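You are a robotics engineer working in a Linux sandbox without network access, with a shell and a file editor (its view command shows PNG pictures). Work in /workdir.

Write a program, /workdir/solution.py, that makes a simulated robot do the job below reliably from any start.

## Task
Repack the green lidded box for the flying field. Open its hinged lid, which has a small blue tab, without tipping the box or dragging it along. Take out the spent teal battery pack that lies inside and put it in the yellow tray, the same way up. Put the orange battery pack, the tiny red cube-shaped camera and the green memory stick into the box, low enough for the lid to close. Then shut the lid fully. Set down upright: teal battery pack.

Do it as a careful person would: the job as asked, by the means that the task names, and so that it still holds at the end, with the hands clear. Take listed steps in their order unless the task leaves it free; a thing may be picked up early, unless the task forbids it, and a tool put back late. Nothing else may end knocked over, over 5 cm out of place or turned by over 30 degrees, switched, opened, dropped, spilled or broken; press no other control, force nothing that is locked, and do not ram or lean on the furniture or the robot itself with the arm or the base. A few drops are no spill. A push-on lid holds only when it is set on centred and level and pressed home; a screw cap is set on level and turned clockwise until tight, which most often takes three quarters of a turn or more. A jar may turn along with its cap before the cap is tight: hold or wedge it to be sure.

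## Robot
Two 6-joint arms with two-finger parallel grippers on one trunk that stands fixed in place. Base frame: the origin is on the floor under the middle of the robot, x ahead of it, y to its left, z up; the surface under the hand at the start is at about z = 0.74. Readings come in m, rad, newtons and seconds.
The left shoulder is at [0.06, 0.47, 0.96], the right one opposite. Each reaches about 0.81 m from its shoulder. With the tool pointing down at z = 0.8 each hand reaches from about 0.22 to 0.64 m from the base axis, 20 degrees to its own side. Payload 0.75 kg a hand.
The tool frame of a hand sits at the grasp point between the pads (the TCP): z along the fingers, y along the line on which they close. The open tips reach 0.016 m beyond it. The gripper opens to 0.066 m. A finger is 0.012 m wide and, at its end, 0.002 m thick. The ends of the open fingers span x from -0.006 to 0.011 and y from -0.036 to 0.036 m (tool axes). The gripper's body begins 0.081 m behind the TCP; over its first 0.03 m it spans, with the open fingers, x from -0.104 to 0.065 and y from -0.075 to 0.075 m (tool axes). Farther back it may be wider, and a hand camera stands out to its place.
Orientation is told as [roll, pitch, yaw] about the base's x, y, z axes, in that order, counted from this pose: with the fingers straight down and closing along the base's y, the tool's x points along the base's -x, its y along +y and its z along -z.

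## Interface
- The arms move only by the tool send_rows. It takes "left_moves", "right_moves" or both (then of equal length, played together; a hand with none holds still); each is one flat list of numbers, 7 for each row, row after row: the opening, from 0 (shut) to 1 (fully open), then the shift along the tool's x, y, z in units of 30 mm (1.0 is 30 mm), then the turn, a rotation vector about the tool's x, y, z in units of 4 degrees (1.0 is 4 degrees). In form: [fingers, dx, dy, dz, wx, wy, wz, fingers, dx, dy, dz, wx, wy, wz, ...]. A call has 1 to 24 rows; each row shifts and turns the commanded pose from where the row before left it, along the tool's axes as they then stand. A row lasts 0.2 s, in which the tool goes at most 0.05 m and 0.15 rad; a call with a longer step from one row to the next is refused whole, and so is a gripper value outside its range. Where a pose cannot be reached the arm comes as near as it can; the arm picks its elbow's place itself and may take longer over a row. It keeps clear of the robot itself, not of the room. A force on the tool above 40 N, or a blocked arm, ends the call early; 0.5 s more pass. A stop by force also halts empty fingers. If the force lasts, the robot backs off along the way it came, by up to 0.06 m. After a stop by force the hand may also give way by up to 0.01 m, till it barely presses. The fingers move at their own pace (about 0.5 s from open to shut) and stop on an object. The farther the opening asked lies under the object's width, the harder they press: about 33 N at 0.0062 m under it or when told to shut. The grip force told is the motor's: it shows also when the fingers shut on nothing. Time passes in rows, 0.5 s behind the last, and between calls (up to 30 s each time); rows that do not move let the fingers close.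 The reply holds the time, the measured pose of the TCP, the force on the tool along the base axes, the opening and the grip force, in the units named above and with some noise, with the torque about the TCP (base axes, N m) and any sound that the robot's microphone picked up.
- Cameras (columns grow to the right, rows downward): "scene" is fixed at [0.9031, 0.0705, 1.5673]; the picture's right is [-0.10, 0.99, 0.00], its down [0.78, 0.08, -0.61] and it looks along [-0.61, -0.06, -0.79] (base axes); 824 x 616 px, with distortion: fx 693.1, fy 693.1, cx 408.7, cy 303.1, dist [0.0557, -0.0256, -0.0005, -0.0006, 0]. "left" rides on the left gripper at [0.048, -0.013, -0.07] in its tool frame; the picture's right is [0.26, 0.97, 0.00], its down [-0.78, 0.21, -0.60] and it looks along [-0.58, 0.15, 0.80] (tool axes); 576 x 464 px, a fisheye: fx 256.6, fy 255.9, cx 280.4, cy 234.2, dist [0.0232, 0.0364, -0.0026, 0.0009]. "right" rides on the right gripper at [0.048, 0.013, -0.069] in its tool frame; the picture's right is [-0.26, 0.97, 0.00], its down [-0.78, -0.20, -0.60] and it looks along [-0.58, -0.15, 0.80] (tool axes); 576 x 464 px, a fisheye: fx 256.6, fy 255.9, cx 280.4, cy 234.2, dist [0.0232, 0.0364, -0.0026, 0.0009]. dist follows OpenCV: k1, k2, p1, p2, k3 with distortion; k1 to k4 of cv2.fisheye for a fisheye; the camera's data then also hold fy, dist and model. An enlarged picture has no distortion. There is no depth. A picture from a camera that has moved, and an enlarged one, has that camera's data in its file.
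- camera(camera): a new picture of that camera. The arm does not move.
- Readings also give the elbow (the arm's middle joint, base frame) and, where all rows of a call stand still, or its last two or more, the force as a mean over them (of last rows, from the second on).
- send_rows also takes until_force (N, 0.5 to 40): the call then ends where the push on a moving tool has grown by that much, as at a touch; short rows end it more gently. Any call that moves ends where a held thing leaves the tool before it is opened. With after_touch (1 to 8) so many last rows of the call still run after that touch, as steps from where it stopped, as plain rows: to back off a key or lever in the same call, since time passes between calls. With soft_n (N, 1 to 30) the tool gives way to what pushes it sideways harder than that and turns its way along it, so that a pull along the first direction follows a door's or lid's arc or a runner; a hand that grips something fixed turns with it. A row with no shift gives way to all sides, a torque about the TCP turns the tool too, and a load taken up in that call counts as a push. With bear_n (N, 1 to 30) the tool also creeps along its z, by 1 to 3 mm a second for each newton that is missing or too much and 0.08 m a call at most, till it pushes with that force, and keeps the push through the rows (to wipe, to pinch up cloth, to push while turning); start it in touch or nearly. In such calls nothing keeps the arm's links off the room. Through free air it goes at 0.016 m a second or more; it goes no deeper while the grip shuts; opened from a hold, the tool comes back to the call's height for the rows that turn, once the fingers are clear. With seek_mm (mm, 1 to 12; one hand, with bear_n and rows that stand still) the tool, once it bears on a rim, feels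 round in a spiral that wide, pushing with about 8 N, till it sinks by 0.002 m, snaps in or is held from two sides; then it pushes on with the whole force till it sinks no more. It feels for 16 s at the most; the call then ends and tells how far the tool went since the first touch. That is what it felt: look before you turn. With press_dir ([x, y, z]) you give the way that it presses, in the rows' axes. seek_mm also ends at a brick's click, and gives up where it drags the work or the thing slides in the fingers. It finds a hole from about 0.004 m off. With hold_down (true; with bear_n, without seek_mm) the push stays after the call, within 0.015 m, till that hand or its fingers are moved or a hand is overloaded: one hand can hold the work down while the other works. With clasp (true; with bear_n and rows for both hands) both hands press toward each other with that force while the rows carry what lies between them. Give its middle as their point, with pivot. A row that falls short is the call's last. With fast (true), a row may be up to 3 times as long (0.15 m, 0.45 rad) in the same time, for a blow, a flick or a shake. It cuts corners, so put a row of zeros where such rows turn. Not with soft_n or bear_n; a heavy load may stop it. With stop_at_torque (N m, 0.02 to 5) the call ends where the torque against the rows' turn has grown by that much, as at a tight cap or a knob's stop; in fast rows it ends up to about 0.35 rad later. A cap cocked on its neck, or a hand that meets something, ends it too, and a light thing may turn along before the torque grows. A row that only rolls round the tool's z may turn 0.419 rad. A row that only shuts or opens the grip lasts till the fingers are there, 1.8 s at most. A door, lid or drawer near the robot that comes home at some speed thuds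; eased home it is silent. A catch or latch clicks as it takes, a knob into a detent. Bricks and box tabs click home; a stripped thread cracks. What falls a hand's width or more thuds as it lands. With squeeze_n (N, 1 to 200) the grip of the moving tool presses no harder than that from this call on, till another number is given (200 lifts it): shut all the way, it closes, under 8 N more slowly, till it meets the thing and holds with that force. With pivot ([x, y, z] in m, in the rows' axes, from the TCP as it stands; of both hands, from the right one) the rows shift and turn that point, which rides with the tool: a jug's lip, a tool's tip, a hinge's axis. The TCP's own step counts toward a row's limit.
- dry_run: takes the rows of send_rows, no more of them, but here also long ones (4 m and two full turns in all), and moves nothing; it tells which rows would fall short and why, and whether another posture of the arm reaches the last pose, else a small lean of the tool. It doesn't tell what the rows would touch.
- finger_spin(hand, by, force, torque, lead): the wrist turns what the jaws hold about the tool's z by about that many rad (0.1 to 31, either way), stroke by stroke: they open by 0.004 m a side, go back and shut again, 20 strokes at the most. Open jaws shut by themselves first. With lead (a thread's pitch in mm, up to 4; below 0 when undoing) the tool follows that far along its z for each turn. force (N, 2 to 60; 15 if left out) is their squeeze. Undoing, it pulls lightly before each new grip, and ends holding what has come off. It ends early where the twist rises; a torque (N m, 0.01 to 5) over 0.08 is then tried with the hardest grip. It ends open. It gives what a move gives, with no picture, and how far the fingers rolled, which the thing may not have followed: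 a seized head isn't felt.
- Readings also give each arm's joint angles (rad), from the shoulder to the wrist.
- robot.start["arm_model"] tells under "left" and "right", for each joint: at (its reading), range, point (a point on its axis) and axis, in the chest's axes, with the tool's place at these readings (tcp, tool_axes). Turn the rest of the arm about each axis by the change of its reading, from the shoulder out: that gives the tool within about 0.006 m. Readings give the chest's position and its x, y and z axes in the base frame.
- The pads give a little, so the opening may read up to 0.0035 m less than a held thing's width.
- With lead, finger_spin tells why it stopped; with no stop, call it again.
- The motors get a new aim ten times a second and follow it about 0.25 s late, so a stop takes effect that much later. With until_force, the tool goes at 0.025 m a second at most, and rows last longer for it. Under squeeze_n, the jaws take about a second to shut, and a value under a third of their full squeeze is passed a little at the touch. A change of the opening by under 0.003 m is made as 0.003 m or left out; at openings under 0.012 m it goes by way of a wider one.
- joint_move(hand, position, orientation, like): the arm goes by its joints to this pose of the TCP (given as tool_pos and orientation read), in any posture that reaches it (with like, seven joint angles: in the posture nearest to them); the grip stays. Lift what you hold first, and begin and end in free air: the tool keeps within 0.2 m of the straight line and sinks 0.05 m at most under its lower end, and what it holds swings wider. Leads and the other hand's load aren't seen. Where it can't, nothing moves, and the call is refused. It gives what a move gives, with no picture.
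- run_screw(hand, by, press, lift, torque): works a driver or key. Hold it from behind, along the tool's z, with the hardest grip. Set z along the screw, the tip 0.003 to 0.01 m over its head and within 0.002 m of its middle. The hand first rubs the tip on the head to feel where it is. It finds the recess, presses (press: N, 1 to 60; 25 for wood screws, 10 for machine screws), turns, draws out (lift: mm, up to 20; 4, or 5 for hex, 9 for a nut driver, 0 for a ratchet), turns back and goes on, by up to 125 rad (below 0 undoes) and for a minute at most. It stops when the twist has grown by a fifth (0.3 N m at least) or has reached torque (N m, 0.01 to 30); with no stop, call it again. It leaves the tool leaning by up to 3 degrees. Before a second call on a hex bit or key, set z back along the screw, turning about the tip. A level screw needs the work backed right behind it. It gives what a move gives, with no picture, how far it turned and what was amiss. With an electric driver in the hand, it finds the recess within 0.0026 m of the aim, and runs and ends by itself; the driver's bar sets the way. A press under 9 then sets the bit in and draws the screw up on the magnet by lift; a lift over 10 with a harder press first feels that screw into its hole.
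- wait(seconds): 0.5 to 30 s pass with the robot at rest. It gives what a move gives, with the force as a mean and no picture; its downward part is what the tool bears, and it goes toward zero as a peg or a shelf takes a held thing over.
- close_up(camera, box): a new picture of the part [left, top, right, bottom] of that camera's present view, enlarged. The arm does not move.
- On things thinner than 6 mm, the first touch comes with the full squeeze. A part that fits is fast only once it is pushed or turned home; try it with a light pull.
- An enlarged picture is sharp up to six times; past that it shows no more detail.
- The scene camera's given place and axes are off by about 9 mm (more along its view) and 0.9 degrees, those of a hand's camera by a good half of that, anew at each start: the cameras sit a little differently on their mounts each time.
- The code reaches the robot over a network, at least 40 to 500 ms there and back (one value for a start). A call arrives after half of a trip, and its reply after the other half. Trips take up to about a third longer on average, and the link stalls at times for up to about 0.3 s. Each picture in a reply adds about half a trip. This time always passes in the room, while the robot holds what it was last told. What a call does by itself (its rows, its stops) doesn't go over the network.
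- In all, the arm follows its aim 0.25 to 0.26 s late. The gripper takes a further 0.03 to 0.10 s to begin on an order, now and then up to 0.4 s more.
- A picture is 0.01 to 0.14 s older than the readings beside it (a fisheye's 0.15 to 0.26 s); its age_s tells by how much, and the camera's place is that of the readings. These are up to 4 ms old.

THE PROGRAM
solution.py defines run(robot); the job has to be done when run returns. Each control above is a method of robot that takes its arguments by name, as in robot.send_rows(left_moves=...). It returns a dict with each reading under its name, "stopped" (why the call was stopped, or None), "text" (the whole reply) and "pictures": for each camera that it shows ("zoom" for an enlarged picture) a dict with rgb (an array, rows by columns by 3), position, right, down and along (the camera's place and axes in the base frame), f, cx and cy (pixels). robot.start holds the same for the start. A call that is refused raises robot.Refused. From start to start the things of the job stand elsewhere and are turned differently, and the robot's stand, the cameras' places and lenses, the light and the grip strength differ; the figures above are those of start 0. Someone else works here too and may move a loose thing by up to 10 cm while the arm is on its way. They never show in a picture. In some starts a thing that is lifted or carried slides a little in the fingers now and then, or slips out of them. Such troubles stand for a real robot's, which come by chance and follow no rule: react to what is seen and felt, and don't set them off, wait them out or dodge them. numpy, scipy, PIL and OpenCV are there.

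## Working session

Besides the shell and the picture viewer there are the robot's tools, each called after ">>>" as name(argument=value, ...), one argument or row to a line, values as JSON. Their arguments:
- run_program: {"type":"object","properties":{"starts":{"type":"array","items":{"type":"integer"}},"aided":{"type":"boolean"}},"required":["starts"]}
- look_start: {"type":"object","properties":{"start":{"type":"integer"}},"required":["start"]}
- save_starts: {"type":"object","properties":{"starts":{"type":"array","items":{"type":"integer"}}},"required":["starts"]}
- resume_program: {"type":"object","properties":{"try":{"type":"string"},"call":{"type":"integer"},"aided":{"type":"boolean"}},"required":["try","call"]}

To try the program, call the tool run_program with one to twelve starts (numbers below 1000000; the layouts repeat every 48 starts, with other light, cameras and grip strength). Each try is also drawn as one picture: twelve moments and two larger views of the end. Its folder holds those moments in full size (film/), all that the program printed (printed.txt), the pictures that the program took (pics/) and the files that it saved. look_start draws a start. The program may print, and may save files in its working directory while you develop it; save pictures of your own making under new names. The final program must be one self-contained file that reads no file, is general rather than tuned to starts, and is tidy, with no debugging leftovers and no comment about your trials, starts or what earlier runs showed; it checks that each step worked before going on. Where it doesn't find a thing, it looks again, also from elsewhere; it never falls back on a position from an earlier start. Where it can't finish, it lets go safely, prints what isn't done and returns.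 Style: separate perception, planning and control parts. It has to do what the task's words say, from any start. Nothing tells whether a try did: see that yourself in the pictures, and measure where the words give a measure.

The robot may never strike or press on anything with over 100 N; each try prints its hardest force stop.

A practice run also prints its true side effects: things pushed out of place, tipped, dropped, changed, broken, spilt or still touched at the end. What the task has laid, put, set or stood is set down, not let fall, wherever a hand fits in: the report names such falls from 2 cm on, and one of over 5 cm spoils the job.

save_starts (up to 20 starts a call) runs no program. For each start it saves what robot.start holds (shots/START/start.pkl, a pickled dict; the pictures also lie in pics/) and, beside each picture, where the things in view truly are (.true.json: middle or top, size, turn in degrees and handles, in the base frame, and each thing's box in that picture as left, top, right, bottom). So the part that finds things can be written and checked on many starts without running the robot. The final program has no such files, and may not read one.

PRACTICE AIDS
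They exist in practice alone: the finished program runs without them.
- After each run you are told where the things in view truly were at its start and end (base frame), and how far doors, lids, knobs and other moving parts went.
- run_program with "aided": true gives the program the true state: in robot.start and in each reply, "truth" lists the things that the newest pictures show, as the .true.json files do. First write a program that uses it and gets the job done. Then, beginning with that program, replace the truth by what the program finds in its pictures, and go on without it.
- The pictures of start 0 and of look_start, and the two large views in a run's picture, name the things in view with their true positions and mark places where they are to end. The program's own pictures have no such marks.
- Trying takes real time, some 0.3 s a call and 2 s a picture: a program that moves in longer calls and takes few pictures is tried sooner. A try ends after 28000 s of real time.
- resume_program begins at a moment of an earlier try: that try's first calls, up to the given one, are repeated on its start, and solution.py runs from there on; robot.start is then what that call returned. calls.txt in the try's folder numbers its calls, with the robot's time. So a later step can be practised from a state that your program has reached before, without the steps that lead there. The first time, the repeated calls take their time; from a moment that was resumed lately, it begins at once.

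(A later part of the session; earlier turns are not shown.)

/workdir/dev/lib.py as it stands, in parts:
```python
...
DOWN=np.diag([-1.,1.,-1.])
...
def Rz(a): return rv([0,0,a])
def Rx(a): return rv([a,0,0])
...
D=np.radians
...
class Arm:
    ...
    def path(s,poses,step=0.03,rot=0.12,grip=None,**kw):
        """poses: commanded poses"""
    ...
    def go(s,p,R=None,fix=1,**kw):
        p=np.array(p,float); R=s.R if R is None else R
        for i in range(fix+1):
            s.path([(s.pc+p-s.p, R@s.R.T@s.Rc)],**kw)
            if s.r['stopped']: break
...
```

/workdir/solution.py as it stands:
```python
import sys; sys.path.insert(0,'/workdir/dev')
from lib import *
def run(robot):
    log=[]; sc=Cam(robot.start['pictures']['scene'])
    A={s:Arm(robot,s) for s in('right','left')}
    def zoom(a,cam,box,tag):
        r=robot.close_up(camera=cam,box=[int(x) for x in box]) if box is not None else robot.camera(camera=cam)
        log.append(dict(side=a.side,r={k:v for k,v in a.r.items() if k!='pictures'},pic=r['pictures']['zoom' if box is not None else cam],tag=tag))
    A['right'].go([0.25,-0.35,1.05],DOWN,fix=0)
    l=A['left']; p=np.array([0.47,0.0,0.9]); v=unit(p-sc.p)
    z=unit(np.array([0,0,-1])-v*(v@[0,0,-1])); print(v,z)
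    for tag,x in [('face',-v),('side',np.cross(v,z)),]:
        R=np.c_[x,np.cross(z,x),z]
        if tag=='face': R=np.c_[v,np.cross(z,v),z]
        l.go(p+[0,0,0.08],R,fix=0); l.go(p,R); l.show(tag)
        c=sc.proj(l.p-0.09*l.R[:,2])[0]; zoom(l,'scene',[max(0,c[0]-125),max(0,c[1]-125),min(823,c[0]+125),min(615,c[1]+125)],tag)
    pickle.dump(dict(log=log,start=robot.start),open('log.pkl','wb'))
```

```bash
cd /workdir; cat dev/kin.py dev/fitlib.py dev/geo.py dev/cal.py dev/fing.py
```

```text
from lib import *
J=[0,1,3,4,5,6]
class Chain:
    def __init__(s,start,side):
        m=start['arm_model'][side]; s.c=np.array(start['chest position'])
        s.q0=np.array(m['at'])[J]; s.pt=np.array(m['point'])[J]+s.c; s.ax=unit(np.array(m['axis'])[J]); s.tcp=np.array(m['tcp'])+s.c
        u,_,vt=np.linalg.svd(np.array(m['tool_axes']).T); s.R0=u@vt
    def fk(s,q,full=False):
        R=np.eye(3); t=np.zeros(3); P=[];A=[]
        for i in range(6):
            P.append(R@s.pt[i]+t); A.append(R@s.ax[i])
            Ri=rv(s.ax[i]*(q[i]-s.q0[i])); t=t+R@(s.pt[i]-Ri@s.pt[i]); R=R@Ri
        if full: return R@s.tcp+t,R@s.R0,np.array(P),np.array(A)
        return R@s.tcp+t,R@s.R0
    def jac(s,q):
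        p,R,P,A=s.fk(q,True); return np.vstack([np.cross(A,p-P).T,A.T])
    def ik(s,p,R,q):
        q=q.copy()
        for i in range(20):
            a,b=s.fk(q); q+=np.linalg.lstsq(s.jac(q),np.r_[p-a,vr(R@b.T)],rcond=None)[0]
        return q
from lib import *
from scipy.spatial import ConvexHull
from scipy.optimize import least_squares
from scipy import ndimage as ndi
class Convex:
    def __init__(s,V):
        s.V=np.asarray(V,float); h=ConvexHull(s.V); s.eq=h.equations; s.c=s.V.mean(0)
        E=[]
        for f,(tri,nb) in enumerate(zip(h.simplices,h.neighbors)):
            for k in range(3):
                g=nb[k]
                if g>f and s.eq[f,:3]@s.eq[g,:3]<1-1e-9: E.append((tri[(k+1)%3],tri[(k+2)%3],f,g))
        s.E=np.array(E)
    def sil(s,o):
        fr=s.eq[:,:3]@o+s.eq[:,3]>0; e=s.E[fr[s.E[:,2]]!=fr[s.E[:,3]]]
        return s.V[e[:,0]],s.V[e[:,1]]
    def dist(s,o,rays):
        a,b=s.sil(o); n=unit(np.cross(a-o,b-o)); n*=-np.sign(n@(s.c-o))[:,None]
        return (rays@n.T).max(1)
def block(lo,hi): return np.array([[x,y,z] for x in(lo[0],hi[0]) for y in(lo[1],hi[1]) for z in(lo[2],hi[2])])
def rrect(a,b,r,z,n=4):
    t=np.linspace(0,np.pi/2,n)
    return np.array([[sx*(a-r+r*np.cos(u)),sy*(b-r+r*np.sin(u)),z] for sx in(-1,1) for sy in(-1,1) for u in t])
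def balance(rgb):
    im=cv2.GaussianBlur(rgb.astype(np.float32),(0,0),0.8)
    mx=im.max(2); mn=im.min(2); grey=(mx-mn)<0.3*mx
    sel=grey&(mx>np.percentile(mx[grey],70))
    w=np.median(im[sel],0); return im/w
def hsv(im):
    h=cv2.cvtColor(im.astype(np.float32),cv2.COLOR_RGB2HSV); return h[...,0],h[...,1],h[...,2]
def green(im):
    H,S,V=hsv(im); return (H>95)&(H<160)&(S>0.2)&(S*V>0.04)
def edge_points(im,mask,step=2):
    cs,_=cv2.findContours(mask.astype(np.uint8),cv2.RETR_EXTERNAL,cv2.CHAIN_APPROX_NONE)
    P=np.vstack([c[::step,0] for c in cs]).astype(float)
    sm=cv2.GaussianBlur(mask.astype(np.float32),(0,0),2.0)
    gy,gx=np.gradient(sm); i=P.astype(int); N=-np.c_[gx[i[:,1],i[:,0]],gy[i[:,1],i[:,0]]]; N/=np.linalg.norm(N,axis=1,keepdims=True)+1e-9
    ts=np.arange(-3,4.01,0.5); X=P[:,None]+N[:,None]*ts[None,:,None]
    prof=cv2.remap(im.astype(np.float32),X[...,0].astype(np.float32),X[...,1].astype(np.float32),cv2.INTER_LINEAR)
    cin=prof[:,:2].mean(1); cout=prof[:,-2:].mean(1); d=cout-cin
    u=np.clip(((prof-cin[:,None])*d[:,None]).sum(2)/((d*d).sum(1)[:,None]+1e-9),0,1)
    t=ts[0]-0.25+0.5*(1-u).sum(1)
    return P+N*t[:,None],cout
from fitlib import *
import sys
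def model(g):
    a,b,r,ta,la,lf,lb,z0,z1=g
    return [Convex(np.vstack([rrect(a-ta,b-ta,r,0),rrect(a,b,r,0.07)])),Convex(block([-la,-lf,z0],[la,lb,z1]))]
g0=np.array([.12,.08,.008,0.0001,.121,.082,.081,.071,.075])
data=[]
for s in [0,6,13]:
    L=pickle.load(open(f'../runs/005_start{s}/log.pkl','rb')); T={t['name']:t for t in L['start']['truth']}; b=np.array(T['battery safe']['centre']); b[2]=0.74
    for k,e in enumerate(L['log']):
        c=Cam(e['pic']); im=balance(c.rgb); m=green(im); lab,n=ndi.label(m); m=lab==1+np.argmax(np.bincount(lab.ravel())[1:])
        P,co=edge_points(im,m); ok=(co.min(1)>0.3)&(co.max(1)-co.min(1)<0.1); P=P[ok]
        data.append(dict(s=s,k=k,c=c,b=b,rays=c.rays(P)@c.R.T,P=P,e=e,tcp=np.array(e['r'][e['side']+'_tool_pos'])))
def res(x,d,M):
    R=rv(x[3:]); o=d['tcp']+x[:3]+R@(d['c'].p-d['tcp'])-d['b']; r=d['rays']@R.T
    return np.min([m.dist(o,r) for m in M],0)*256
def fit(d,M,x0):
    x=x0
    for sc in ([8,3,1,.5] if not x0.any() else [.5]):
        x=least_squares(lambda x:np.r_[res(x,d,M)/2,x[:3]/0.03,x[3:]/0.2],x,loss='cauchy',f_scale=sc/2,x_scale=[.01]*3+[.05]*3).x
    return x
M=model(g0)
for d in data: d['x']=fit(d,M,np.zeros(6))
g=g0.copy()
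for it in range(6):
    A=np.zeros((9,9));B=np.zeros(9); M=model(g); Ms=[model(g+np.eye(9)[i]*1e-4) for i in range(9)]
    for d in data:
        d['x']=fit(d,M,d['x']); r=res(d['x'],d,M); w=1/(1+(r/.5)**2)
        Jg=np.array([(res(d['x'],d,m)-r)/1e-4 for m in Ms]).T; Jx=np.array([(res(d['x']+np.eye(6)[i]*1e-5,d,M)-r)/1e-5 for i in range(6)]).T
        H=Jx.T@(w[:,None]*Jx)+np.diag([1/.03**2]*3+[25]*3); C=Jg.T@(w[:,None]*Jx)
        A+=Jg.T@(w[:,None]*Jg)-C@np.linalg.solve(H,C.T); B+=Jg.T@(w*r)-C@np.linalg.solve(H,Jx.T@(w*r))
    P=np.diag([1e10,1e10,1e4,1e4,1e4,1e4,1e4,1e4,1e4]); g-=np.linalg.solve(A+P,B+P@(g-g0)); print(np.round(g*1000,1))
for d in data:
    r=res(d['x'],d,M); R=rpy2R(d['e']['r'][d['e']['side']+'_orientation'])
    print(d['s'],d['k'],d['e']['side'][0],'dp',np.round(d['x'][:3]*1000,1),'rot',np.round(np.degrees(d['x'][3:]),1),'tool',np.round(R.T@d['x'][:3]*1000,1),np.round(np.degrees(R.T@d['x'][3:]),1),len(r),np.round(np.median(abs(r)),2))
pickle.dump([(d['s'],d['k'],d['x']) for d in data],open('x005.pkl','wb'))
from fitlib import *
from kin import *
np.set_printoptions(suppress=True,linewidth=200)
g=np.array([120,80,10.4,1.4,119.8,80,81.1,70.9,73])/1000
a,b,r,ta,la,lf,lb,z0,z1=g
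M=[Convex(np.vstack([rrect(a-ta,b-ta,r,0),rrect(a,b,r,0.07)])),Convex(block([-la,-lf,z0],[la,lb,z1]))]
X={(s,k):x for s,k,x in pickle.load(open('x005.pkl','rb'))}
for s in [0,6,13]:
  L=pickle.load(open(f'../runs/005_start{s}/log.pkl','rb')); T={t['name']:t for t in L['start']['truth']}; b=np.array(T['battery safe']['centre']); b[2]=0.74
  for sd in ['right','left']:
    ch=Chain(L['start'],sd); data=[]
    for k,e in enumerate(L['log']):
        if e['side']!=sd: continue
        c=Cam(e['pic']); im=balance(c.rgb); m=green(im); lab,n=ndi.label(m); m=lab==1+np.argmax(np.bincount(lab.ravel())[1:])
        P,co=edge_points(im,m); ok=(co.min(1)>0.3)&(co.max(1)-co.min(1)<0.1); P=P[ok]
        q=np.array(e['r'][sd+'_joint angles'])[J]; p,R,PP,A=ch.fk(q,True)
        tau=np.array([sum(m_*np.cross(c_-PP[i],[0,0,-9.8])@A[i] for j,m_,c_ in [(1,.8,(PP[1]+PP[2])/2),(2,.8,(PP[2]+PP[4])/2),(5,.9,PP[4]+.08*R[:,2]-0.01*R[:,0])] if j>=i) for i in range(6)])
        data.append(dict(k=k,c=c,rays=c.rays(P)@c.R.T,p=p,R=R,Jq=ch.jac(q),tau=tau,sg=np.sign(q-ch.ik(e['pc'],e['Rc'],q))))
    def pose(x,d):
        e=d['Jq']@(x[:6]+x[12:18]*d['tau']); e[:3]+=d['R']@x[6:9]; e[3:]+=d['R']@x[9:12]; e[:3]+=x[18:21]; return e
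    def res(e,d):
        R=rv(e[3:]); o=d['p']+e[:3]+R@(d['c'].p-d['p'])-b; r=d['rays']@R.T
        return np.min([m.dist(o,r) for m in M],0)*256
    sg=np.r_[[.04]*6,[.004]*3,[.01]*3,[.01]*6,[.003]*3]
    x=least_squares(lambda x:np.r_[np.concatenate([(pose(x,d)-X[s,d['k']])/np.r_[[.003]*3,[.01]*3] for d in data]),x/sg],np.zeros(21),loss='cauchy',x_scale=sg).x
    for sc in [2,1,.5]:
        x=least_squares(lambda x:np.r_[np.concatenate([res(pose(x,d),d) for d in data])/2,x/sg],x,loss='cauchy',f_scale=sc/2,x_scale=sg).x
    print(s,sd,'dq',np.round(np.degrees(x[:6]),1),'he',np.round(x[6:9]*1000,1),np.round(np.degrees(x[9:12]),1),'k',np.round(x[12:18]*1000,1),'base',np.round(x[18:]*1000,1))
    print('   med',np.round([np.median(abs(res(pose(x,d),d))) for d in data],2))
    print('   dz',np.round([pose(x,d)[2]*1000 for d in data],1))
from fitlib import *
np.set_printoptions(suppress=True,linewidth=200)
def fingers(g,w):
    xa,xb,th,yi,sa,sb,so,si=g; L=0.04; out=[]
    for s in(-1,1):
        V=[[x,s*(w/2+y),0.016] for x in(xa,xb) for y in(yi,yi+th)]+[[x,s*(w/2+y),0.016-L] for x in(xa+sa*L,xb-sb*L) for y in(yi+si*L,yi+th+so*L)]
        out.append(Convex(V))
    return out
g0=np.array([0.009,-0.0015,0.0015,0.0,0.21,0.30,0.48,0.06])
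def getdata(pic,r,side):
    c=Cam(pic); p=np.array(r[side+'_tool_pos']); R=rpy2R(r[side+'_orientation']); w=r[side+'_width']
    o=R.T@(c.p-p); Rc=R.T@c.R
    im=balance(c.rgb); v=im.max(2)
    tips=c.projc((np.array([[0.003,s*w/2,0.016] for s in(-1,1)])-o)@Rc); rad=c.f[0]*0.15
    Ps=[]
    for t,s in zip(tips,(-1,1)):
        seed=c.projc((np.array([[0.005,s*(w/2+0.004),0.0]])-o)@Rc)[0]
        m=v<0.42; yy,xx=np.mgrid[:v.shape[0],:v.shape[1]]; m&=np.hypot(xx-t[0],yy-t[1])<rad*1.7
        lab,n=ndi.label(m)
        if n==0: return None
        m=lab==1+np.argmax(np.bincount(lab.ravel())[1:])
        P,co=edge_points(im,m,step=max(1,int(c.f[0]/256))); ok=(co.min(1)>0.55)&(np.linalg.norm(P-t,axis=1)<rad*1.3)
        if ok.sum()<60 or ok.sum()<0.9*(np.linalg.norm(P-t,axis=1)<rad*1.3).sum(): continue
        Ps.append(P[ok])
    if not Ps: return None
    return dict(o=o,rays=c.rays(np.vstack(Ps))@Rc.T,w=w,n=len(Ps))
def res(x,G,g,cache={}):
    out=[]
    for d in G:
        k=(g.tobytes(),round(d['w'],4))
        if k not in cache: cache[k]=fingers(g,d['w'])
        out.append(np.min([m.dist(d['o']+x[:3],d['rays']@rv(x[3:]).T) for m in cache[k]],0)*256/np.sqrt(len(G)))
    return np.concatenate(out)
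sg=np.r_[[.003]*3,[.005]*3]
def fit(G,g,x=None):
    scs=[10,10,6,4,3,2,1,1,1] if x is None else [1,1,1]
    x=np.zeros(6) if x is None else x
    for sc in scs:
        r=res(x,G,g); w=1/(1+(r*np.sqrt(len(G))/sc)**2)/sc; Jx=np.array([(res(x+np.eye(6)[i]*1e-5,G,g)-r)/1e-5 for i in range(6)]).T
        x=x-np.linalg.solve(Jx.T@(w[:,None]*Jx)+np.diag(1/sg**2),Jx.T@(w*r)+x/sg**2)
    return x
if __name__=='__main__':
  groups={}
  for s in range(48):
    st=pickle.load(open(f'../shots/{s}/start.pkl','rb'))
    for side in('left','right'):
        d=getdata(st['pictures'][side],st,side)
        if d: groups.setdefault((s,side),[]).append(d)
  for s,f in [(0,'005_start0'),(6,'005_start6'),(13,'005_start13'),(40,'008_start40')]:
    for e in pickle.load(open(f'../runs/{f}/log.pkl','rb'))['log']:
        if e['tag'] in('face','side','z0','full0','z0.3','full0.3'): continue
        d=getdata(e['pic'],e['r'],e['side'])
        if d: groups.setdefault((s,e['side']),[]).append(d)
  print(len(groups),sum(1 for G in groups.values() if sum(d['n'] for d in G)>1))
  g=g0.copy(); X={k:fit(G,g) for k,G in groups.items()}
  groups={k:G for k,G in groups.items() if np.median(abs(res(X[k],G,g)))*np.sqrt(len(G))<1.0}; X={k:X[k] for k in groups}; print(len(X))
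  for it in range(8):
    n=len(g); A=np.zeros((n,n));B=np.zeros(n)
    for k,G in groups.items():
        x=X[k]=fit(G,g,X[k]); r=res(x,G,g); w=1/(1+r**2*len(G))
        Jg=np.array([(res(x,G,g+np.eye(n)[i]*1e-5)-r)/1e-5 for i in range(n)]).T; Jx=np.array([(res(x+np.eye(6)[i]*1e-5,G,g)-r)/1e-5 for i in range(6)]).T
        H=Jx.T@(w[:,None]*Jx)+np.diag(1/sg**2); C=Jg.T@(w[:,None]*Jx)
        A+=Jg.T@(w[:,None]*Jg)-C@np.linalg.solve(H,C.T); B+=Jg.T@(w*r)-C@np.linalg.solve(H,Jx.T@(w*r)+x/sg**2)
    P=np.diag([1e6]*4+[1e2]*4); g=g-np.linalg.solve(A+P,B+P@(g-g0))
  print(np.round(g*1000,2))
  XX=np.array(list(X.values())); print(XX.mean(0)*1000,XX.std(0)*1000)
  for k,G in groups.items():
    if k[0] in(0,6,13,40): print(k,len(G),np.round(X[k][:3]*1000,1),np.round(np.degrees(X[k][3:]),2),np.round(np.median(abs(res(X[k],G,g)))*np.sqrt(len(G)),2))
```

View /workdir/start0/pics/000_scene.png

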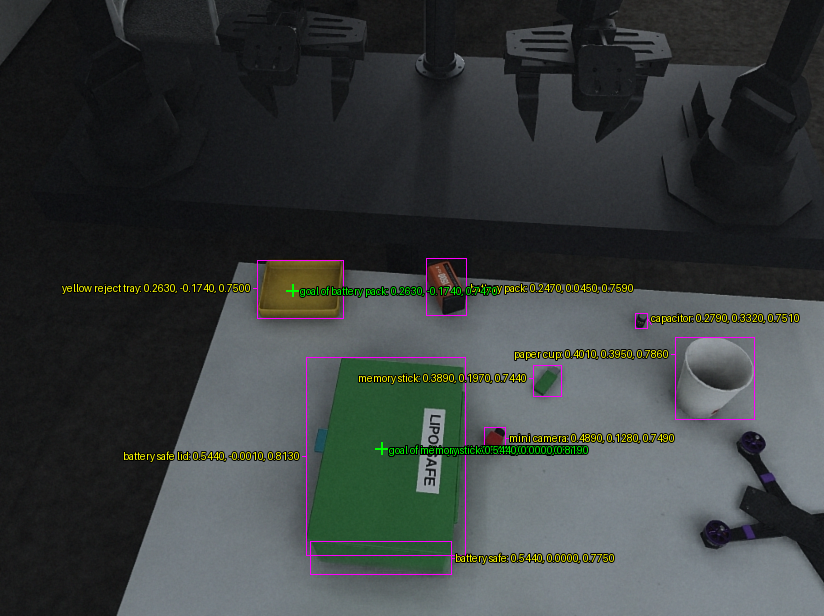

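```bash
cd /workdir; cat summ.py; python summ.py; cat shots/0/pics/000_scene.true.json | head -c 3000; ls runs/006_start0 runs/006_start0/pics runs/006_start0/film; cat runs/006_start0/printed.txt
```

```text
import json,pickle,numpy as np
def truth(s):
    T={}
    for c in ['scene','left','right']:
        for t in json.load(open(f'shots/{s}/pics/000_{c}.true.json'))['things']:
            T.setdefault(t['name'],t)
    return T
if __name__=='__main__':
  sizes=set(); names=set()
  for s in range(48):
    T=truth(s)
    o=f'{s:2d} '
    for n,k in [('battery safe','B'),('yellow reject tray','T'),('battery pack','P'),('mini camera','C'),('memory stick','S'),('paper cup','cup'),('capacitor','cap')]:
        t=T.get(n)
        o+= f"{k}({t['centre'][0]:.2f},{t['centre'][1]:.2f}"+(f",{t['yaw']:.0f}) " if len(k)==1 else ') ') if t else f'{k}:- '
    for n,t in T.items():
        sizes.add((n,tuple(t.get('size',[])),tuple(t.get('foot_top_z',[]))))
    print(o)
  for x in sorted(sizes): print(x)
 0 B(0.54,0.00,0) T(0.26,-0.17,-85) P(0.25,0.04,-154) C(0.49,0.13,-119) S(0.39,0.20,147) cup(0.40,0.40) cap(0.28,0.33) 
 1 B(0.46,0.09,0) T(0.39,-0.19,122) P(0.29,0.02,-96) C(0.29,0.14,-13) S(0.24,0.28,145) cup(0.40,0.40) cap(0.28,0.33) 
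 2 B(0.51,0.01,0) T(0.33,-0.28,-40) P(0.34,-0.02,84) C(0.29,0.19,115) S(0.30,0.08,-24) cup(0.45,0.29) cap(0.33,0.23) 
 3 B(0.38,-0.05,0) T(0.27,-0.25,-78) P(0.22,-0.08,100) C(0.20,0.10,-180) S(0.25,0.07,-15) cup(0.35,0.34) cap(0.23,0.28) 
 4 B(0.52,0.00,0) T(0.31,-0.22,36) P(0.31,-0.01,-178) C(0.39,0.12,49) S(0.31,0.17,154) cup(0.40,0.40) cap(0.28,0.33) 
 5 B(0.51,-0.10,0) T(0.32,-0.27,129) P(0.30,-0.10,-23) C(0.45,0.10,-25) S(0.31,-0.04,39) cup(0.45,0.34) cap(0.33,0.28) 
 6 B(0.49,0.00,0) T(0.34,-0.20,154) P(0.28,-0.07,92) C(0.34,0.13,-88) S(0.33,-0.01,92) cup(0.40,0.40) cap(0.28,0.33) 
 7 B(0.50,0.00,0) T(0.42,-0.23,-54) P(0.28,-0.14,-59) C(0.34,0.25,16) S(0.30,0.11,-56) cup(0.40,0.40) cap(0.28,0.33) 
 8 B(0.54,-0.05,0) T(0.49,-0.27,-108) P(0.34,-0.10,-51) C(0.33,0.04,-21) S(0.25,0.02,-55) cup(0.40,0.34) cap(0.28,0.28) 
 9 B(0.46,0.08,0) T(0.32,-0.15,86) P(0.30,0.03,87) C(0.31,0.21,-132) S(0.26,0.26,-85) cup(0.40,0.40) cap(0.28,0.33) 
10 B(0.56,-0.05,0) T(0.40,-0.25,88) P(0.32,-0.07,20) C(0.30,0.21,-93) S(0.32,-0.12,172) cup(0.40,0.34) cap(0.28,0.28) 
11 B(0.54,-0.05,0) T(0.43,-0.24,125) P(0.27,-0.13,-138) C(0.30,0.08,-102) S(0.33,0.00,7) cup(0.40,0.34) cap(0.28,0.28) 
12 B(0.51,-0.02,0) T(0.31,-0.19,111) P(0.30,-0.05,145) C(0.42,0.10,16) S(0.33,0.11,-123) cup(0.45,0.34) cap(0.33,0.28) 
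13 B(0.51,-0.05,0) T(0.46,-0.29,93) P(0.32,-0.10,-105) C(0.34,0.08,-8) S(0.34,-0.02,-24) cup(0.45,0.29) cap(0.33,0.23) 
14 B(0.46,-0.02,0) T(0.34,-0.21,-156) P(0.26,-0.04,159) C(0.33,0.10,11) S(0.24,0.06,-106) cup(0.40,0.34) cap(0.28,0.28) 
15 B(0.43,-0.05,0) T(0.35,-0.25,129) P(0.24,-0.11,-114) C(0.36,0.09,-179) S(0.27,0.04,19) cup(0.40,0.34) cap(0.28,0.28) 
16 B(0.58,-0.05,0) T(0.52,-0.27,-141) P(0.36,-0.21,22) C(0.34,0.06,-53) S(0.30,-0.09,172) cup(0.40,0.34) cap(0.28,0.28) 
17 B(0.61,-0.05,0) T(0.33,-0.20,-101) P(0.48,-0.18,-74) C(0.33,-0.02,-72) S(0.41,0.05,-144) cup(0.40,0.34) cap(0.34,0.40) 
18 B(0.51,0.09,0) T(0.46,-0.15,-17) P(0.29,-0.02,-113) C(0.40,0.30,89) S(0.39,0.22,82) cup(0.45,0.40) cap(0.33,0.33) 
19 B(0.50,-0.05,0) T(0.36,-0.29,176) P(0.27,-0.18,2) C(0.29,0.06,10) S(0.35,0.02,96) cup(0.40,0.34) cap(0.28,0.28) 
20 B(0.49,-0.10,0) T(0.43,-0.31,-57) P(0.28,-0.13,99) C(0.31,0.02,-13) S(0.39,0.03,90) cup(0.35,0.29) cap(0.23,0.23) 
21 B(0.52,-0.05,0) T(0.30,-0.29,-89) P(0.33,-0.12,39) C(0.33,0.18,110) S(0.36,0.02,22) cup:- cap(0.28,0.28) 
22 B(0.51,0.02,0) T(0.34,-0.25,-79) P(0.29,-0.00,-129) C(0.32,0.28,-180) S(0.36,0.11,-79) cup(0.45,0.29) cap(0.33,0.23) 
23 B(0.57,0.00,0) T(0.49,-0.23,-118) P(0.28,-0.15,122) C(0.36,0.27,106) S(0.31,0.04,-43) cup(0.40,0.40) cap(0.28,0.33) 
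24 B(0.58,-0.10,0) T(0.35,-0.31,-87) P(0.41,-0.18,55) C(0.32,0.15,174) S(0.52,0.01,6) cup(0.35,0.29) cap(0.23,0.23) 
25 B(0.60,-0.05,0) T(0.54,-0.27,159) P(0.44,-0.15,93) C(0.28,0.14,-161) S(0.29,-0.07,20) cup(0.40,0.34) cap(0.28,0.28) 
26 B(0.52,-0.05,0) T(0.42,-0.25,67) P(0.27,-0.05,-161) C(0.24,0.21,-112) S(0.45,0.07,116) cup(0.40,0.34) cap(0.28,0.28) 
27 B(0.55,0.00,0) T(0.46,-0.23,3) P(0.37,0.05,-95) C(0.23,0.23,170) S(0.27,0.08,-170) cup:- cap(0.28,0.33) 
28 B(0.59,-0.10,0) T(0.53,-0.30,152) P(0.30,-0.07,-165) C(0.28,0.10,-72) S(0.30,0.01,158) cup(0.35,0.29) cap(0.23,0.23) 
29 B(0.51,-0.05,0) T(0.45,-0.21,-162) P(0.34,-0.08,-107) C(0.41,0.09,-81) S(0.33,0.03,-167) cup(0.45,0.29) cap(0.33,0.23) 
30 B(0.51,0.05,0) T(0.45,-0.20,-84) P(0.33,0.02,179) C(0.29,0.27,44) S(0.32,0.19,83) cup(0.45,0.34) cap(0.33,0.28) 
31 B(0.55,-0.10,0) T(0.32,-0.29,-132) P(0.29,-0.04,-78) C(0.39,-0.05,134) S(0.38,-0.16,76) cup(0.45,0.29) cap(0.33,0.23) 
32 B(0.51,-0.10,0) T(0.47,-0.28,16) P(0.34,-0.26,26) C(0.33,0.08,72) S(0.41,0.06,33) cup(0.45,0.34) cap(0.33,0.28) 
33 B(0.46,-0.04,0) T(0.44,-0.19,173) P(0.25,-0.06,4) C(0.36,0.10,-48) S(0.26,0.06,110) cup:- cap(0.28,0.33) 
34 B(0.47,-0.05,0) T(0.39,-0.28,-98) P(0.29,-0.10,81) C(0.34,0.06,91) S(0.29,-0.04,-9) cup:- cap(0.33,0.28) 
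35 B(0.52,0.00,0) T(0.37,-0.19,-174) P(0.25,-0.09,-177) C(0.31,0.11,-102) S(0.28,0.17,149) cup(0.40,0.40) cap(0.28,0.33) 
36 B(0.46,0.08,0) T(0.38,-0.21,34) P(0.28,-0.05,-64) C(0.23,0.27,-41) S(0.25,0.14,-78) cup(0.40,0.34) cap(0.28,0.28) 
37 B(0.60,-0.05,0) T(0.31,-0.26,120) P(0.36,-0.10,-96) C(0.29,0.15,145) S(0.34,0.06,-154) cup(0.40,0.34) cap(0.28,0.28) 
38 B(0.46,-0.06,0) T(0.32,-0.22,83) P(0.28,-0.08,163) C(0.36,0.19,-127) S(0.24,-0.01,13) cup:- cap(0.28,0.33) 
39 B(0.51,0.09,0) T(0.40,-0.13,75) P(0.34,0.06,-95) C(0.29,0.25,-4) S(0.33,0.18,-136) cup(0.45,0.34) cap(0.33,0.28) 
40 B(0.41,-0.16,0) T(0.27,-0.32,178) P(0.23,-0.15,90) C(0.34,0.06,147) S(0.26,-0.01,-87) cup(0.35,0.29) cap(0.23,0.23) 
41 B(0.54,-0.05,0) T(0.51,-0.26,93) P(0.26,-0.10,79) C(0.31,0.18,80) S(0.27,0.05,-128) cup(0.40,0.34) cap(0.28,0.28) 
42 B(0.46,-0.09,0) T(0.28,-0.25,-171) P(0.27,-0.15,179) C(0.30,0.16,-103) S(0.26,-0.06,29) cup(0.40,0.34) cap(0.28,0.28) 
43 B(0.42,-0.10,0) T(0.27,-0.29,-53) P(0.24,-0.12,127) C(0.32,0.08,120) S(0.24,-0.01,106) cup(0.40,0.29) cap(0.28,0.23) 
44 B(0.51,-0.18,0) T(0.32,-0.35,-178) P(0.32,-0.20,5) C(0.35,-0.06,103) S(0.31,0.00,125) cup(0.45,0.29) cap(0.39,0.35) 
45 B(0.46,-0.04,0) T(0.42,-0.26,108) P(0.25,-0.04,16) C(0.38,0.08,66) S(0.24,0.02,39) cup(0.40,0.29) cap(0.28,0.23) 
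46 B(0.55,-0.05,0) T(0.44,-0.22,-110) P(0.32,0.05,-99) C(0.23,0.16,-148) S(0.25,-0.03,81) cup(0.40,0.34) cap(0.28,0.28) 
47 B(0.46,-0.08,0) T(0.42,-0.28,33) P(0.26,-0.12,-36) C(0.27,0.16,-101) S(0.25,0.01,139) cup(0.40,0.34) cap(0.28,0.28) 
('battery pack', (0.074, 0.035, 0.038), (0.74, 0.778))
('battery safe', (0.24, 0.16, 0.07), (0.74, 0.81))
('battery safe lid', (), ())
('capacitor', (0.013, 0.013, 0.022), (0.74, 0.762))
('memory stick', (0.049, 0.017, 0.008), (0.74, 0.748))
('mini camera', (0.019, 0.03, 0.019), (0.74, 0.759))
('paper cup', (0.078, 0.074, 0.092), (0.74, 0.832))
('power lead', (0.102, 0.016, 0.008), (0.74, 0.749))
('speed controller', (0.046, 0.046, 0.006), (0.74, 0.746))
('yellow reject tray', (0.12, 0.1, 0.02), (0.74, 0.76))
{"time_s": 0.0, "things": [{"name": "battery safe lid", "centre": [0.544, -0.001, 0.813], "handles": [[0.544, -0.088, 0.813]], "moves": "turns", "axis": [-1.0, 0.0, 0.0], "pivot": [0.544, 0.081, 0.811], "now": -0.0, "shut_open": [0.0, 115.0], "box": [306, 357, 465, 555]}, {"name": "yellow reject tray", "centre": [0.263, -0.174, 0.75], "size": [0.12, 0.1, 0.02], "yaw": -85.0, "tilt": 0, "foot_top_z": [0.74, 0.76], "box": [257, 260, 343, 318]}, {"name": "battery pack", "centre": [0.247, 0.045, 0.759], "size": [0.074, 0.035, 0.038], "yaw": -154.0, "tilt": 0, "foot_top_z": [0.74, 0.778], "box": [426, 258, 466, 315]}, {"name": "battery safe", "centre": [0.544, 0.0, 0.775], "size": [0.24, 0.16, 0.07], "yaw": 0.0, "tilt": 0, "foot_top_z": [0.74, 0.81], "box": [310, 541, 451, 574]}, {"name": "mini camera", "centre": [0.489, 0.128, 0.749], "size": [0.019, 0.03, 0.019], "yaw": -119.0, "tilt": 0, "foot_top_z": [0.74, 0.759], "box": [484, 427, 505, 454]}, {"name": "memory stick", "centre": [0.389, 0.197, 0.744], "size": [0.049, 0.017, 0.008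], "yaw": 147.0, "tilt": 0, "foot_top_z": [0.74, 0.748], "box": [533, 365, 561, 396]}, {"name": "capacitor", "centre": [0.279, 0.332, 0.751], "size": [0.013, 0.013, 0.022], "yaw": 45.0, "tilt": 0, "foot_top_z": [0.74, 0.762], "box": [635, 313, 647, 328]}, {"name": "paper cup", "centre": [0.401, 0.395, 0.786], "size": [0.078, 0.074, 0.092], "yaw": 133.0, "tilt": 0, "foot_top_z": [0.74, 0.832], "box": [675, 337, 754, 419]}]}runs/006_start0:
calls.txt
film
film.png
pics
printed.txt
solution.py

runs/006_start0/film:
00_0s.png
01_5s.png
02_5s.png
03_10s.png
04_17s.png
05_22s.png
06_22s.png
07_28s.png
08_33s.png
09_33s.png
10_33s.png
11_38s.png

runs/006_start0/pics:
000_left.json
000_left.png
000_right.json
000_right.png
000_scene.json
000_scene.png
006_right.json
006_right.png
011_right.json
011_right.png
013_right.json
013_right.png
029_right.json
029_right.png
032_scene.json
032_scene.png
034_right.json
034_right.png
above t 7.0 p [ 0.5445 -0.0974  0.8402] off [-0.5  1.3 -2.2] rot [0.2 0.4 0.2] F [10.9  4.3  1.5] w 0.066 0.1 {}
      [('battery safe lid', [0.544, -0.001, 0.813], -0.0, None), ('battery pack', [0.247, 0.045, 0.759], -154.0, 0), ('battery safe', [0.544, 0.0, 0.775], 0.0, 0)] []
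at t 10.3 p [ 0.5436 -0.0978  0.8219] off [-1.7  3.4  2.3] rot [0.5 0.3 0.1] F [-2.6 -0.2  4. ] w 0.066 0.0 {}
      [('battery safe lid', [0.544, -0.001, 0.813], -0.0, None), ('battery pack', [0.247, 0.045, 0.759], -154.0, 0), ('battery safe', [0.544, 0.0, 0.775], 0.0, 0)] []
shut t 14.6 p [ 0.5437 -0.0987  0.8199] off [-1.6  2.5  0.3] rot [0.4 0.5 0.2] F [-10.8  -4.1   3.5] w 0.0296 10.0 {}
      [('battery safe lid', [0.541, -0.001, 0.813], -0.0, None), ('battery pack', [0.247, 0.045, 0.759], -154.0, 0), ('battery safe', [0.541, 0.0, 0.775], -1.0, 0)] []
4 t 17.8 p [ 0.5407 -0.1008  0.8205] off [ -5.7  -2.  -29.4] rot [-0.9  3.  -0.1] F [ 16.6   8.  -10.2] w 0.0296 9.2 {}
      [('battery safe lid', [0.539, -0.003, 0.814], 0.1, None), ('battery pack', [0.247, 0.045, 0.759], -154.0, 0), ('battery safe', [0.539, -0.003, 0.775], -1.0, 0)] []
8 t 20.3 p [ 0.5443 -0.0958  0.8486] off [ -6.1  -2.2 -32.5] rot [-1.3  3.3  0.1] F [ 8.6  4.  -9.4] w 0.0299 10.2 {}
      [('battery safe lid', [0.54, 0.001, 0.826], 0.1, None), ('battery pack', [0.247, 0.045, 0.759], -154.0, 0), ('battery safe', [0.54, -0.005, 0.788], 0.0, 10)] []
15 t 22.6 p [ 0.5449 -0.093   0.8686] off [ -4.6  -3.1 -32.9] rot [-1.3  3.2  0.1] F [ -2.9  -0.5 -12.3] w 0.0299 9.8 {}
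      [('battery safe lid', [0.542, 0.001, 0.834], 0.1, None), ('battery pack', [0.247, 0.045, 0.759], -154.0, 0), ('battery safe', [0.542, -0.009, 0.797], 0.0, 17)] []
25 t 25.1 p [ 0.5451 -0.081   0.8967] off [ -2.6  -0.5 -31.1] rot [-1.4  3.1  0.1] F [ 9.9  6.2 -9.9] w 0.0296 10.1 {}
      [('battery safe lid', [0.543, 0.008, 0.844], 0.0, None), ('battery pack', [0.247, 0.045, 0.759], -154.0, 0), ('battery safe', [0.543, -0.01, 0.809], 0.0, 29)] []
35 t 27.5 p [ 0.544  -0.0672  0.9267] off [ -1.4  -2.  -20.7] rot [-0.9  1.9  0. ] F [-13.3  -7.2 -10. ] w 0.0299 10.5 {}
      [('battery safe lid', [0.544, 0.003, 0.849], 0.0, None), ('battery pack', [0.247, 0.045, 0.759], -154.0, 0), ('battery safe', [0.543, -0.026, 0.823], -2.0, 49)] []
STOP stopped in row 2 (right hand): the held thing left the tool; the commanded pose is now the measured one
45 t 30.9 p [ 0.5449 -0.0462  0.9576] off [-0.9  1.2  5.6] rot [ 0.4 -0.2  0.3] F [0.5 0.8 0.8] w 0.0 0.2 {}
      [('battery safe lid', [0.545, -0.013, 0.821], 0.0, None), ('battery pack', [0.247, 0.045, 0.759], -154.0, 0), ('battery safe', [0.545, -0.051, 0.82], 0.0, 90)] ['stopped in row 2 (right hand): the held thing left the tool; the commanded pose is now the measured one']
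held t 30.9 p [ 0.5449 -0.0462  0.9576] off [-0.9  1.2  5.6] rot [ 0.4 -0.2  0.3] F [0.5 0.8 0.8] w 0.0 0.2 {}
      [('battery safe lid', [0.545, -0.013, 0.821], 0.0, None), ('battery pack', [0.247, 0.045, 0.759], -154.0, 0), ('battery safe', [0.545, -0.051, 0.82], 0.0, 90)] ['stopped in row 2 (right hand): the held thing left the tool; the commanded pose is now the measured one']
open t 32.9 p [ 0.5449 -0.0462  0.9576] off [-0.9  1.2  5.6] rot [ 0.4 -0.2  0.3] F [0.3 0.1 1.1] w 0.0656 0.0 {}
      [('battery safe lid', [0.545, -0.013, 0.821], 0.0, None), ('battery pack', [0.247, 0.045, 0.759], -154.0, 0), ('battery safe', [0.545, -0.051, 0.82], 0.0, 90)] []
later t 37.0 p [ 0.545  -0.0463  0.9575] off [-0.8  1.1  5.5] rot [ 0.4 -0.2  0.3] F [0.7 0.4 0.6] w 0.0656 0.0 {}
      [('battery safe lid', [0.545, -0.013, 0.821], 0.0, None), ('battery pack', [0.247, 0.045, 0.759], -154.0, 0), ('battery safe', [0.545, -0.051, 0.82], 0.0, 90)] []
```

```bash
cd /workdir; cat runs/007_start0/solution.py; cut -c1-330 runs/007_start0/printed.txt; ls runs/007_start0/pics runs/007_start0/film
```

```text
import sys; sys.path.insert(0,'/workdir/dev')
from lib import *
def run(robot):
    T={t['name']:t for t in robot.start['truth']}
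    b=np.array(T['battery safe']['centre']); piv=np.array(T['battery safe lid']['pivot'])
    a=Arm(robot,'right'); l=Arm(robot,'left')
    def st(a,tag,cam=None):
        r=robot.camera(camera=cam) if cam else a.r
        T={t['name']:t for t in r['truth']}; a.show(tag)
        print('     ',[(n[8:],t['centre'],t.get('now',t.get('yaw')),t.get('tilt')) for n,t in T.items() if 'safe' in n],[l for l in a.r['text'].split('\n') if not l.startswith(('left','right','chest','t:'))],a.r['left_tool_pos'],a.r['left_wrist_force'])
    RL=Rx(D(-20))@Rz(D(-90))@DOWN
    tl=np.array([b[0]-0.03,b[1]+0.073,0.814])
    l.go(tl-RL[:,2]*0.016+[0,0,0.08],RL,fix=0,grip=0)
    l.go(tl-RL[:,2]*0.016+[0,0,0.01],RL,fix=2); st(l,'L above','left')
    R=Rx(D(40))@Rz(D(90))@DOWN
    tip=np.array([b[0]+0.002,b[1]-0.088,0.811]); 
    a.go(tip-R[:,2]*0.016+[0,-0.02,0.1],R,fix=0)
    a.go(tip-R[:,2]*0.016+[0,-0.0,0.02],R,fix=2)
    a.go(tip-R[:,2]*0.016,R,fix=2,step=0.01); st(a,'at')
    l.hold(0,6,bear_n=25,hold_down=True,press_dir=[float(x) for x in l.Rc.T@[0,0,-1]]); st(l,'L press','left'); print(l.r['text'])
    a.hold(0,3,squeeze_n=25); st(a,'shut','right')
    for k in range(14):
        a.path([(a.pc+[0,0,0.005],a.Rc)]); st(a,k)
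        if {t['name']:t for t in a.r['truth']}['battery safe lid']['now']>6: break
    st(a,'held','scene')
L above t 6.9 p [0.5144 0.0791 0.8358] off [ 1.  -2.4  1.1] rot [-0.5 -0.1  0. ] F [ 5.9 -4.5  2.2] w 0.0 25.3 {}
      [('safe lid', [0.544, -0.001, 0.813], -0.0, None), ('safe', [0.544, 0.0, 0.775], 0.0, 0)] [] [0.5144, 0.0791, 0.8358] [5.9, -4.5, 2.2]
at t 17.2 p [ 0.5459 -0.0969  0.8228] off [-2.8  3.1  1.1] rot [0.4 0.6 0.2] F [-22.4 -10.7   3.3] w 0.066 0.0 {}
      [('safe lid', [0.544, -0.001, 0.813], -0.0, None), ('safe', [0.544, 0.0, 0.775], 0.0, 0)] [] [0.5133, 0.08, 0.8343] [-4.9, 3.1, 0.9]
L press t 19.1 p [0.5206 0.0746 0.8331] off [ 7.2 -6.9 -1.6] rot [-2.1 -1.9  0.3] F [-0.6  1.9 21.6] w 0.0 25.8 {}
      [('safe lid', [0.55, -0.005, 0.813], -0.0, None), ('safe', [0.55, -0.004, 0.775], 0.0, 0)] [] [0.5206, 0.0746, 0.8331] [-0.6, 1.9, 21.6]
t: 19.1
left_tool_pos: [0.5206, 0.0746, 0.8331]
left_orientation: [0.033, -0.379, -1.576]
left_wrist_force: [-0.6, 1.9, 21.6]
left_mean force: [2.7, -0.8, 12.87]
left_still pressing with: 25
left_torque: [0.43, 0.29, -0.1]
left_width: 0.0
left_grip_force: 25.8
left_joint angles: [0.616, 0.881, 0.0, 0.981, 0.333, 1.052, -1.089]
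left_elbow: [0.2802, 0.314, 1.105]
right_tool_pos: [0.5486, -0.1005, 0.8223]
right_orientation: [0.0, -0.698, 1.566]
right_wrist_force: [-20.1, -10.4, 3.3]
right_mean force: [-20.85, -10.52, 3.32]
right_torque: [0.07, -0.23, -0.26]
right_width: 0.066
right_grip_force: 0.0
right_joint angles: [0.459, 0.899, 0.0, 1.103, 0.782, 0.951, -1.517]
right_elbow: [0.304, -0.35, 1.1]
left joints allow a turn about the tool's z of: [1.92, -4.014]
chest position: [-0.0006, -0.0001, 0.96]
chest axes: [[1.0, 0.0, 0.0005], [0.0, 1.0, -0.0001], [-0.0005, 0.0001, 1.0]]
shut t 22.0 p [ 0.5518 -0.1038  0.8219] off [ 3.1 -3.8  0.2] rot [ 0.2  0.4 -0.6] F [ 1.2 -3.5  3.6] w 0.0296 23.2 {}
      [('safe lid', [0.55, -0.009, 0.813], -0.0, None), ('safe', [0.55, -0.008, 0.775], -2.0, 0)] [] [0.5231, 0.0722, 0.8327] [-3.6, 5.4, 30.3]
0 t 23.3 p [ 0.552  -0.1039  0.8219] off [ 3.3 -3.9 -4.8] rot [ 0.2  0.4 -0.7] F [ 5.7 -2.1  1.1] w 0.0296 22.9 {}
      [('safe lid', [0.55, -0.009, 0.813], -0.0, None), ('safe', [0.55, -0.008, 0.775], -2.0, 0)] [] [0.5233, 0.072, 0.8327] [-3.9, 5.8, 29.1]
1 t 24.2 p [ 0.552  -0.104   0.8219] off [ 3.3 -4.  -9.8] rot [ 0.2  0.4 -0.7] F [ 7.9  0.9 -3.5] w 0.0296 22.8 {}
      [('safe lid', [0.55, -0.009, 0.813], -0.0, None), ('safe', [0.55, -0.008, 0.775], -2.0, 0)] [] [0.5234, 0.0719, 0.8327] [-4.2, 5.1, 29.6]
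2 t 25.2 p [ 0.5517 -0.1043  0.822 ] off [  3.   -4.3 -14.7] rot [ 0.2  0.7 -0.8] F [ 7.2  1.9 -6.3] w 0.0296 23.0 {}
      [('safe lid', [0.55, -0.009, 0.813], -0.0, None), ('safe', [0.55, -0.009, 0.775], -2.0, 0)] [] [0.5235, 0.0717, 0.8328] [-5.0, 4.5, 28.3]
3 t 26.1 p [ 0.5505 -0.1052  0.8226] off [  1.8  -5.2 -19.1] rot [-0.1  1.4 -1.3] F [ 1.6 -0.9 -8. ] w 0.0296 22.9 {}
      [('safe lid', [0.55, -0.01, 0.813], -0.0, None), ('safe', [0.55, -0.009, 0.775], -2.0, 0)] [] [0.5238, 0.071, 0.8327] [-9.7, 8.0, 28.0]
4 t 27.1 p [ 0.5496 -0.1063  0.8227] off [  0.9  -6.3 -24. ] rot [-0.5  2.  -1.3] F [ 7.3  2.5 -9.9] w 0.0296 22.8 {}
      [('safe lid', [0.549, -0.011, 0.813], 0.0, None), ('safe', [0.549, -0.01, 0.775], -3.0, 0)] [] [0.5237, 0.0701, 0.8327] [-5.6, 5.7, 29.4]
5 t 28.1 p [ 0.5484 -0.1069  0.8234] off [ -0.3  -6.9 -28.3] rot [-0.9  2.5 -1.2] F [ -1.1  -2.6 -12.4] w 0.0296 22.4 {}
      [('safe lid', [0.549, -0.012, 0.814], 0.1, None), ('safe', [0.549, -0.011, 0.775], -3.0, 0)] [] [0.5237, 0.0696, 0.8327] [-6.4, 5.4, 28.8]
6 t 29.0 p [ 0.5475 -0.1071  0.8239] off [ -1.2  -7.1 -32.8] rot [-1.   2.9 -1.3] F [  1.2  -0.8 -13.5] w 0.0296 23.0 {}
      [('safe lid', [0.548, -0.012, 0.814], 0.1, None), ('safe', [0.548, -0.012, 0.775], -3.0, 0)] [] [0.5237, 0.0697, 0.8329] [-7.8, 6.9, 26.6]
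7 t 29.9 p [ 0.5467 -0.1073  0.8258] off [ -2.   -7.3 -35.9] rot [-1.2  3.3 -1.3] F [  1.5  -1.1 -14.7] w 0.0292 22.7 {}
      [('safe lid', [0.548, -0.012, 0.815], 0.1, None), ('safe', [0.548, -0.012, 0.776], -4.0, 1)] [] [0.5238, 0.0696, 0.8329] [-7.8, 7.2, 28.4]
8 t 30.9 p [ 0.5459 -0.1073  0.8278] off [ -2.8  -7.3 -38.9] rot [-1.4  3.7 -1.3] F [  2.5  -0.2 -16.1] w 0.0296 23.0 {}
      [('safe lid', [0.548, -0.012, 0.816], 0.1, None), ('safe', [0.547, -0.013, 0.777], -4.0, 1)] [] [0.5239, 0.0698, 0.8329] [-9.0, 7.0, 27.9]
9 t 31.9 p [ 0.5453 -0.107   0.8307] off [ -3.4  -7.  -41. ] rot [-1.4  4.1 -1.4] F [  2.   -0.5 -15.8] w 0.0296 22.6 {}
      [('safe lid', [0.548, -0.012, 0.817], 0.1, None), ('safe', [0.547, -0.013, 0.778], -4.0, 3)] [] [0.5244, 0.0701, 0.8328] [-7.5, 7.6, 29.6]
10 t 33.0 p [ 0.5443 -0.1063  0.8362] off [ -4.4  -6.3 -40.5] rot [-1.6  4.3 -1.2] F [  0.6   0.  -16.2] w 0.0296 23.2 {}
      [('safe lid', [0.547, -0.011, 0.82], 0.1, None), ('safe', [0.547, -0.014, 0.781], -5.0, 4)] [] [0.5251, 0.0707, 0.8326] [-7.8, 8.0, 27.8]
11 t 33.9 p [ 0.5443 -0.1058  0.8415] off [ -4.4  -5.8 -40.2] rot [-1.6  4.3 -1. ] F [ -1.3  -0.2 -15.3] w 0.0296 23.4 {}
      [('safe lid', [0.548, -0.011, 0.822], 0.0, None), ('safe', [0.547, -0.014, 0.784], -5.0, 7)] [] [0.5257, 0.0716, 0.8326] [-6.9, 6.6, 25.6]
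12 t 34.8 p [ 0.5442 -0.1046  0.8473] off [ -4.5  -4.6 -39.4] rot [-1.5  4.2 -1. ] F [ -0.8  -0.3 -15.3] w 0.0296 23.6 {}
      [('safe lid', [0.548, -0.01, 0.825], -0.0, None), ('safe', [0.548, -0.015, 0.787], -5.0, 9)] [] [0.5262, 0.0722, 0.8323] [-6.4, 6.1, 26.8]
13 t 35.8 p [ 0.5444 -0.1032  0.8528] off [ -4.3  -3.2 -38.9] rot [-1.4  4.2 -0.9] F [ -0.1   0.6 -15.4] w 0.0299 23.0 {}
      [('safe lid', [0.548, -0.009, 0.827], -0.0, None), ('safe', [0.548, -0.015, 0.789], -5.0, 11)] [] [0.5267, 0.0727, 0.832] [-6.9, 7.0, 26.4]
held t 35.8 p [ 0.5444 -0.1032  0.8528] off [ -4.3  -3.2 -38.9] rot [-1.4  4.2 -0.9] F [ -0.1   0.6 -15.4] w 0.0299 23.0 {}
      [('safe lid', [0.548, -0.009, 0.827], -0.0, None), ('safe', [0.548, -0.015, 0.789], -5.0, 11)] [] [0.5267, 0.0727, 0.832] [-6.9, 7.0, 26.4]
runs/007_start0/film:
00_0s.png
01_6s.png
02_6s.png
03_12s.png
04_19s.png
05_24s.png
06_24s.png
07_30s.png
08_36s.png
09_36s.png
10_36s.png
11_36s.png

runs/007_start0/pics:
000_left.json
000_left.png
000_right.json
000_right.png
000_scene.json
000_scene.png
006_left.json
006_left.png
017_left.json
017_left.png
019_right.json
019_right.png
037_scene.json
037_scene.png
```

View /workdir/runs/007_start0/pics/019_right.png

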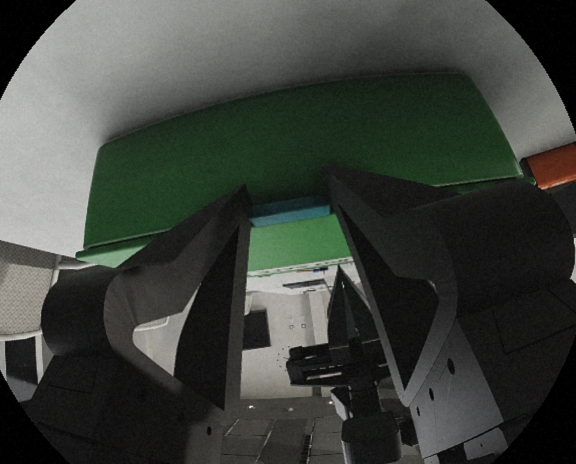

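View /workdir/runs/007_start0/pics/037_scene.png

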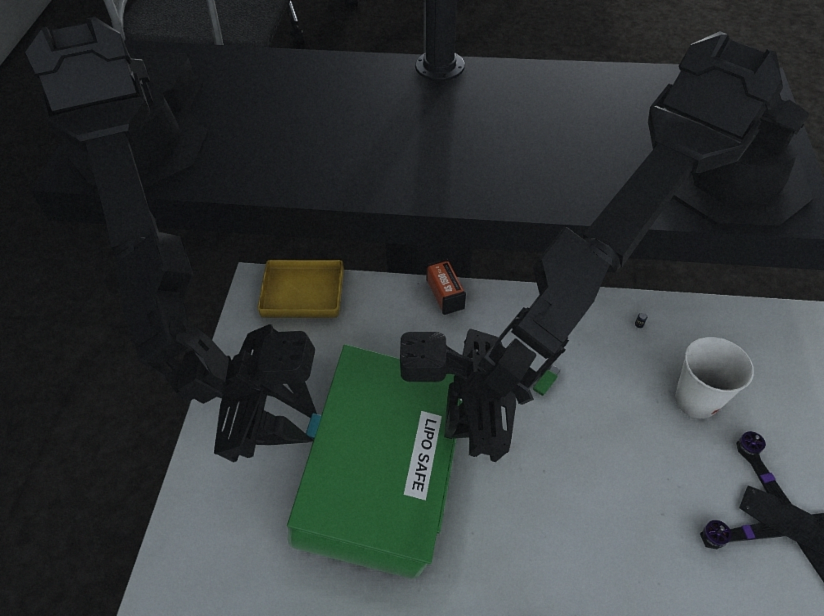

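```bash
cd /workdir; cat > solution.py <<'E'
import sys; sys.path.insert(0,'/workdir/dev')
from lib import *
def run(robot):
    T={t['name']:t for t in robot.start['truth']}
    b=np.array(T['battery safe']['centre'])
    a=Arm(robot,'right'); l=Arm(robot,'left')
    def tr(r): return {t['name']:t for t in r['truth']}
    def st(a,tag,cam=None):
        r=robot.camera(camera=cam) if cam else a.r
        T=tr(r); B=T['battery safe']
        print(tag,np.round(a.p*1000).astype(int),'F',a.F,'box',B['centre'],B['yaw'],B['tilt'],'lid',T['battery safe lid']['now'],[l for l in a.r['text'].split('\n') if not l.startswith(('left','right','chest','t:'))])
        return T
    R=Rx(D(68))@Rz(D(-90))@DOWN
    tip=np.array([b[0],b[1]-0.115,0.797])
    a.go(tip-R[:,2]*0.016+[0,-0.02,0.12],R,fix=0,grip=0)
    a.go(tip-R[:,2]*0.016,R,fix=2); st(a,'front','right')
    for k in range(20):
        a.go(np.r_[a.p[0],a.p[1]+0.003,(tip-R[:,2]*0.016)[2]],R,fix=0)
        if abs(tr(a.r)['battery safe']['centre'][1]-b[1])>0.0005: break
    st(a,'touch','right')
    a.go(a.p+[0,-0.005,0],R,fix=2); st(a,'back','right')
    y=a.p[1]
    for k in range(14):
        a.path([(a.pc+[0,y-a.p[1],0.005],a.Rc)]); T=st(a,k)
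        if T['battery safe lid']['now']>8 or T['battery safe']['tilt']>5: break
    st(a,'held','right')
    a.go(a.p+[0,0,-0.02],R,fix=1); st(a,'down','right')
E
```

```text
(no output)
```

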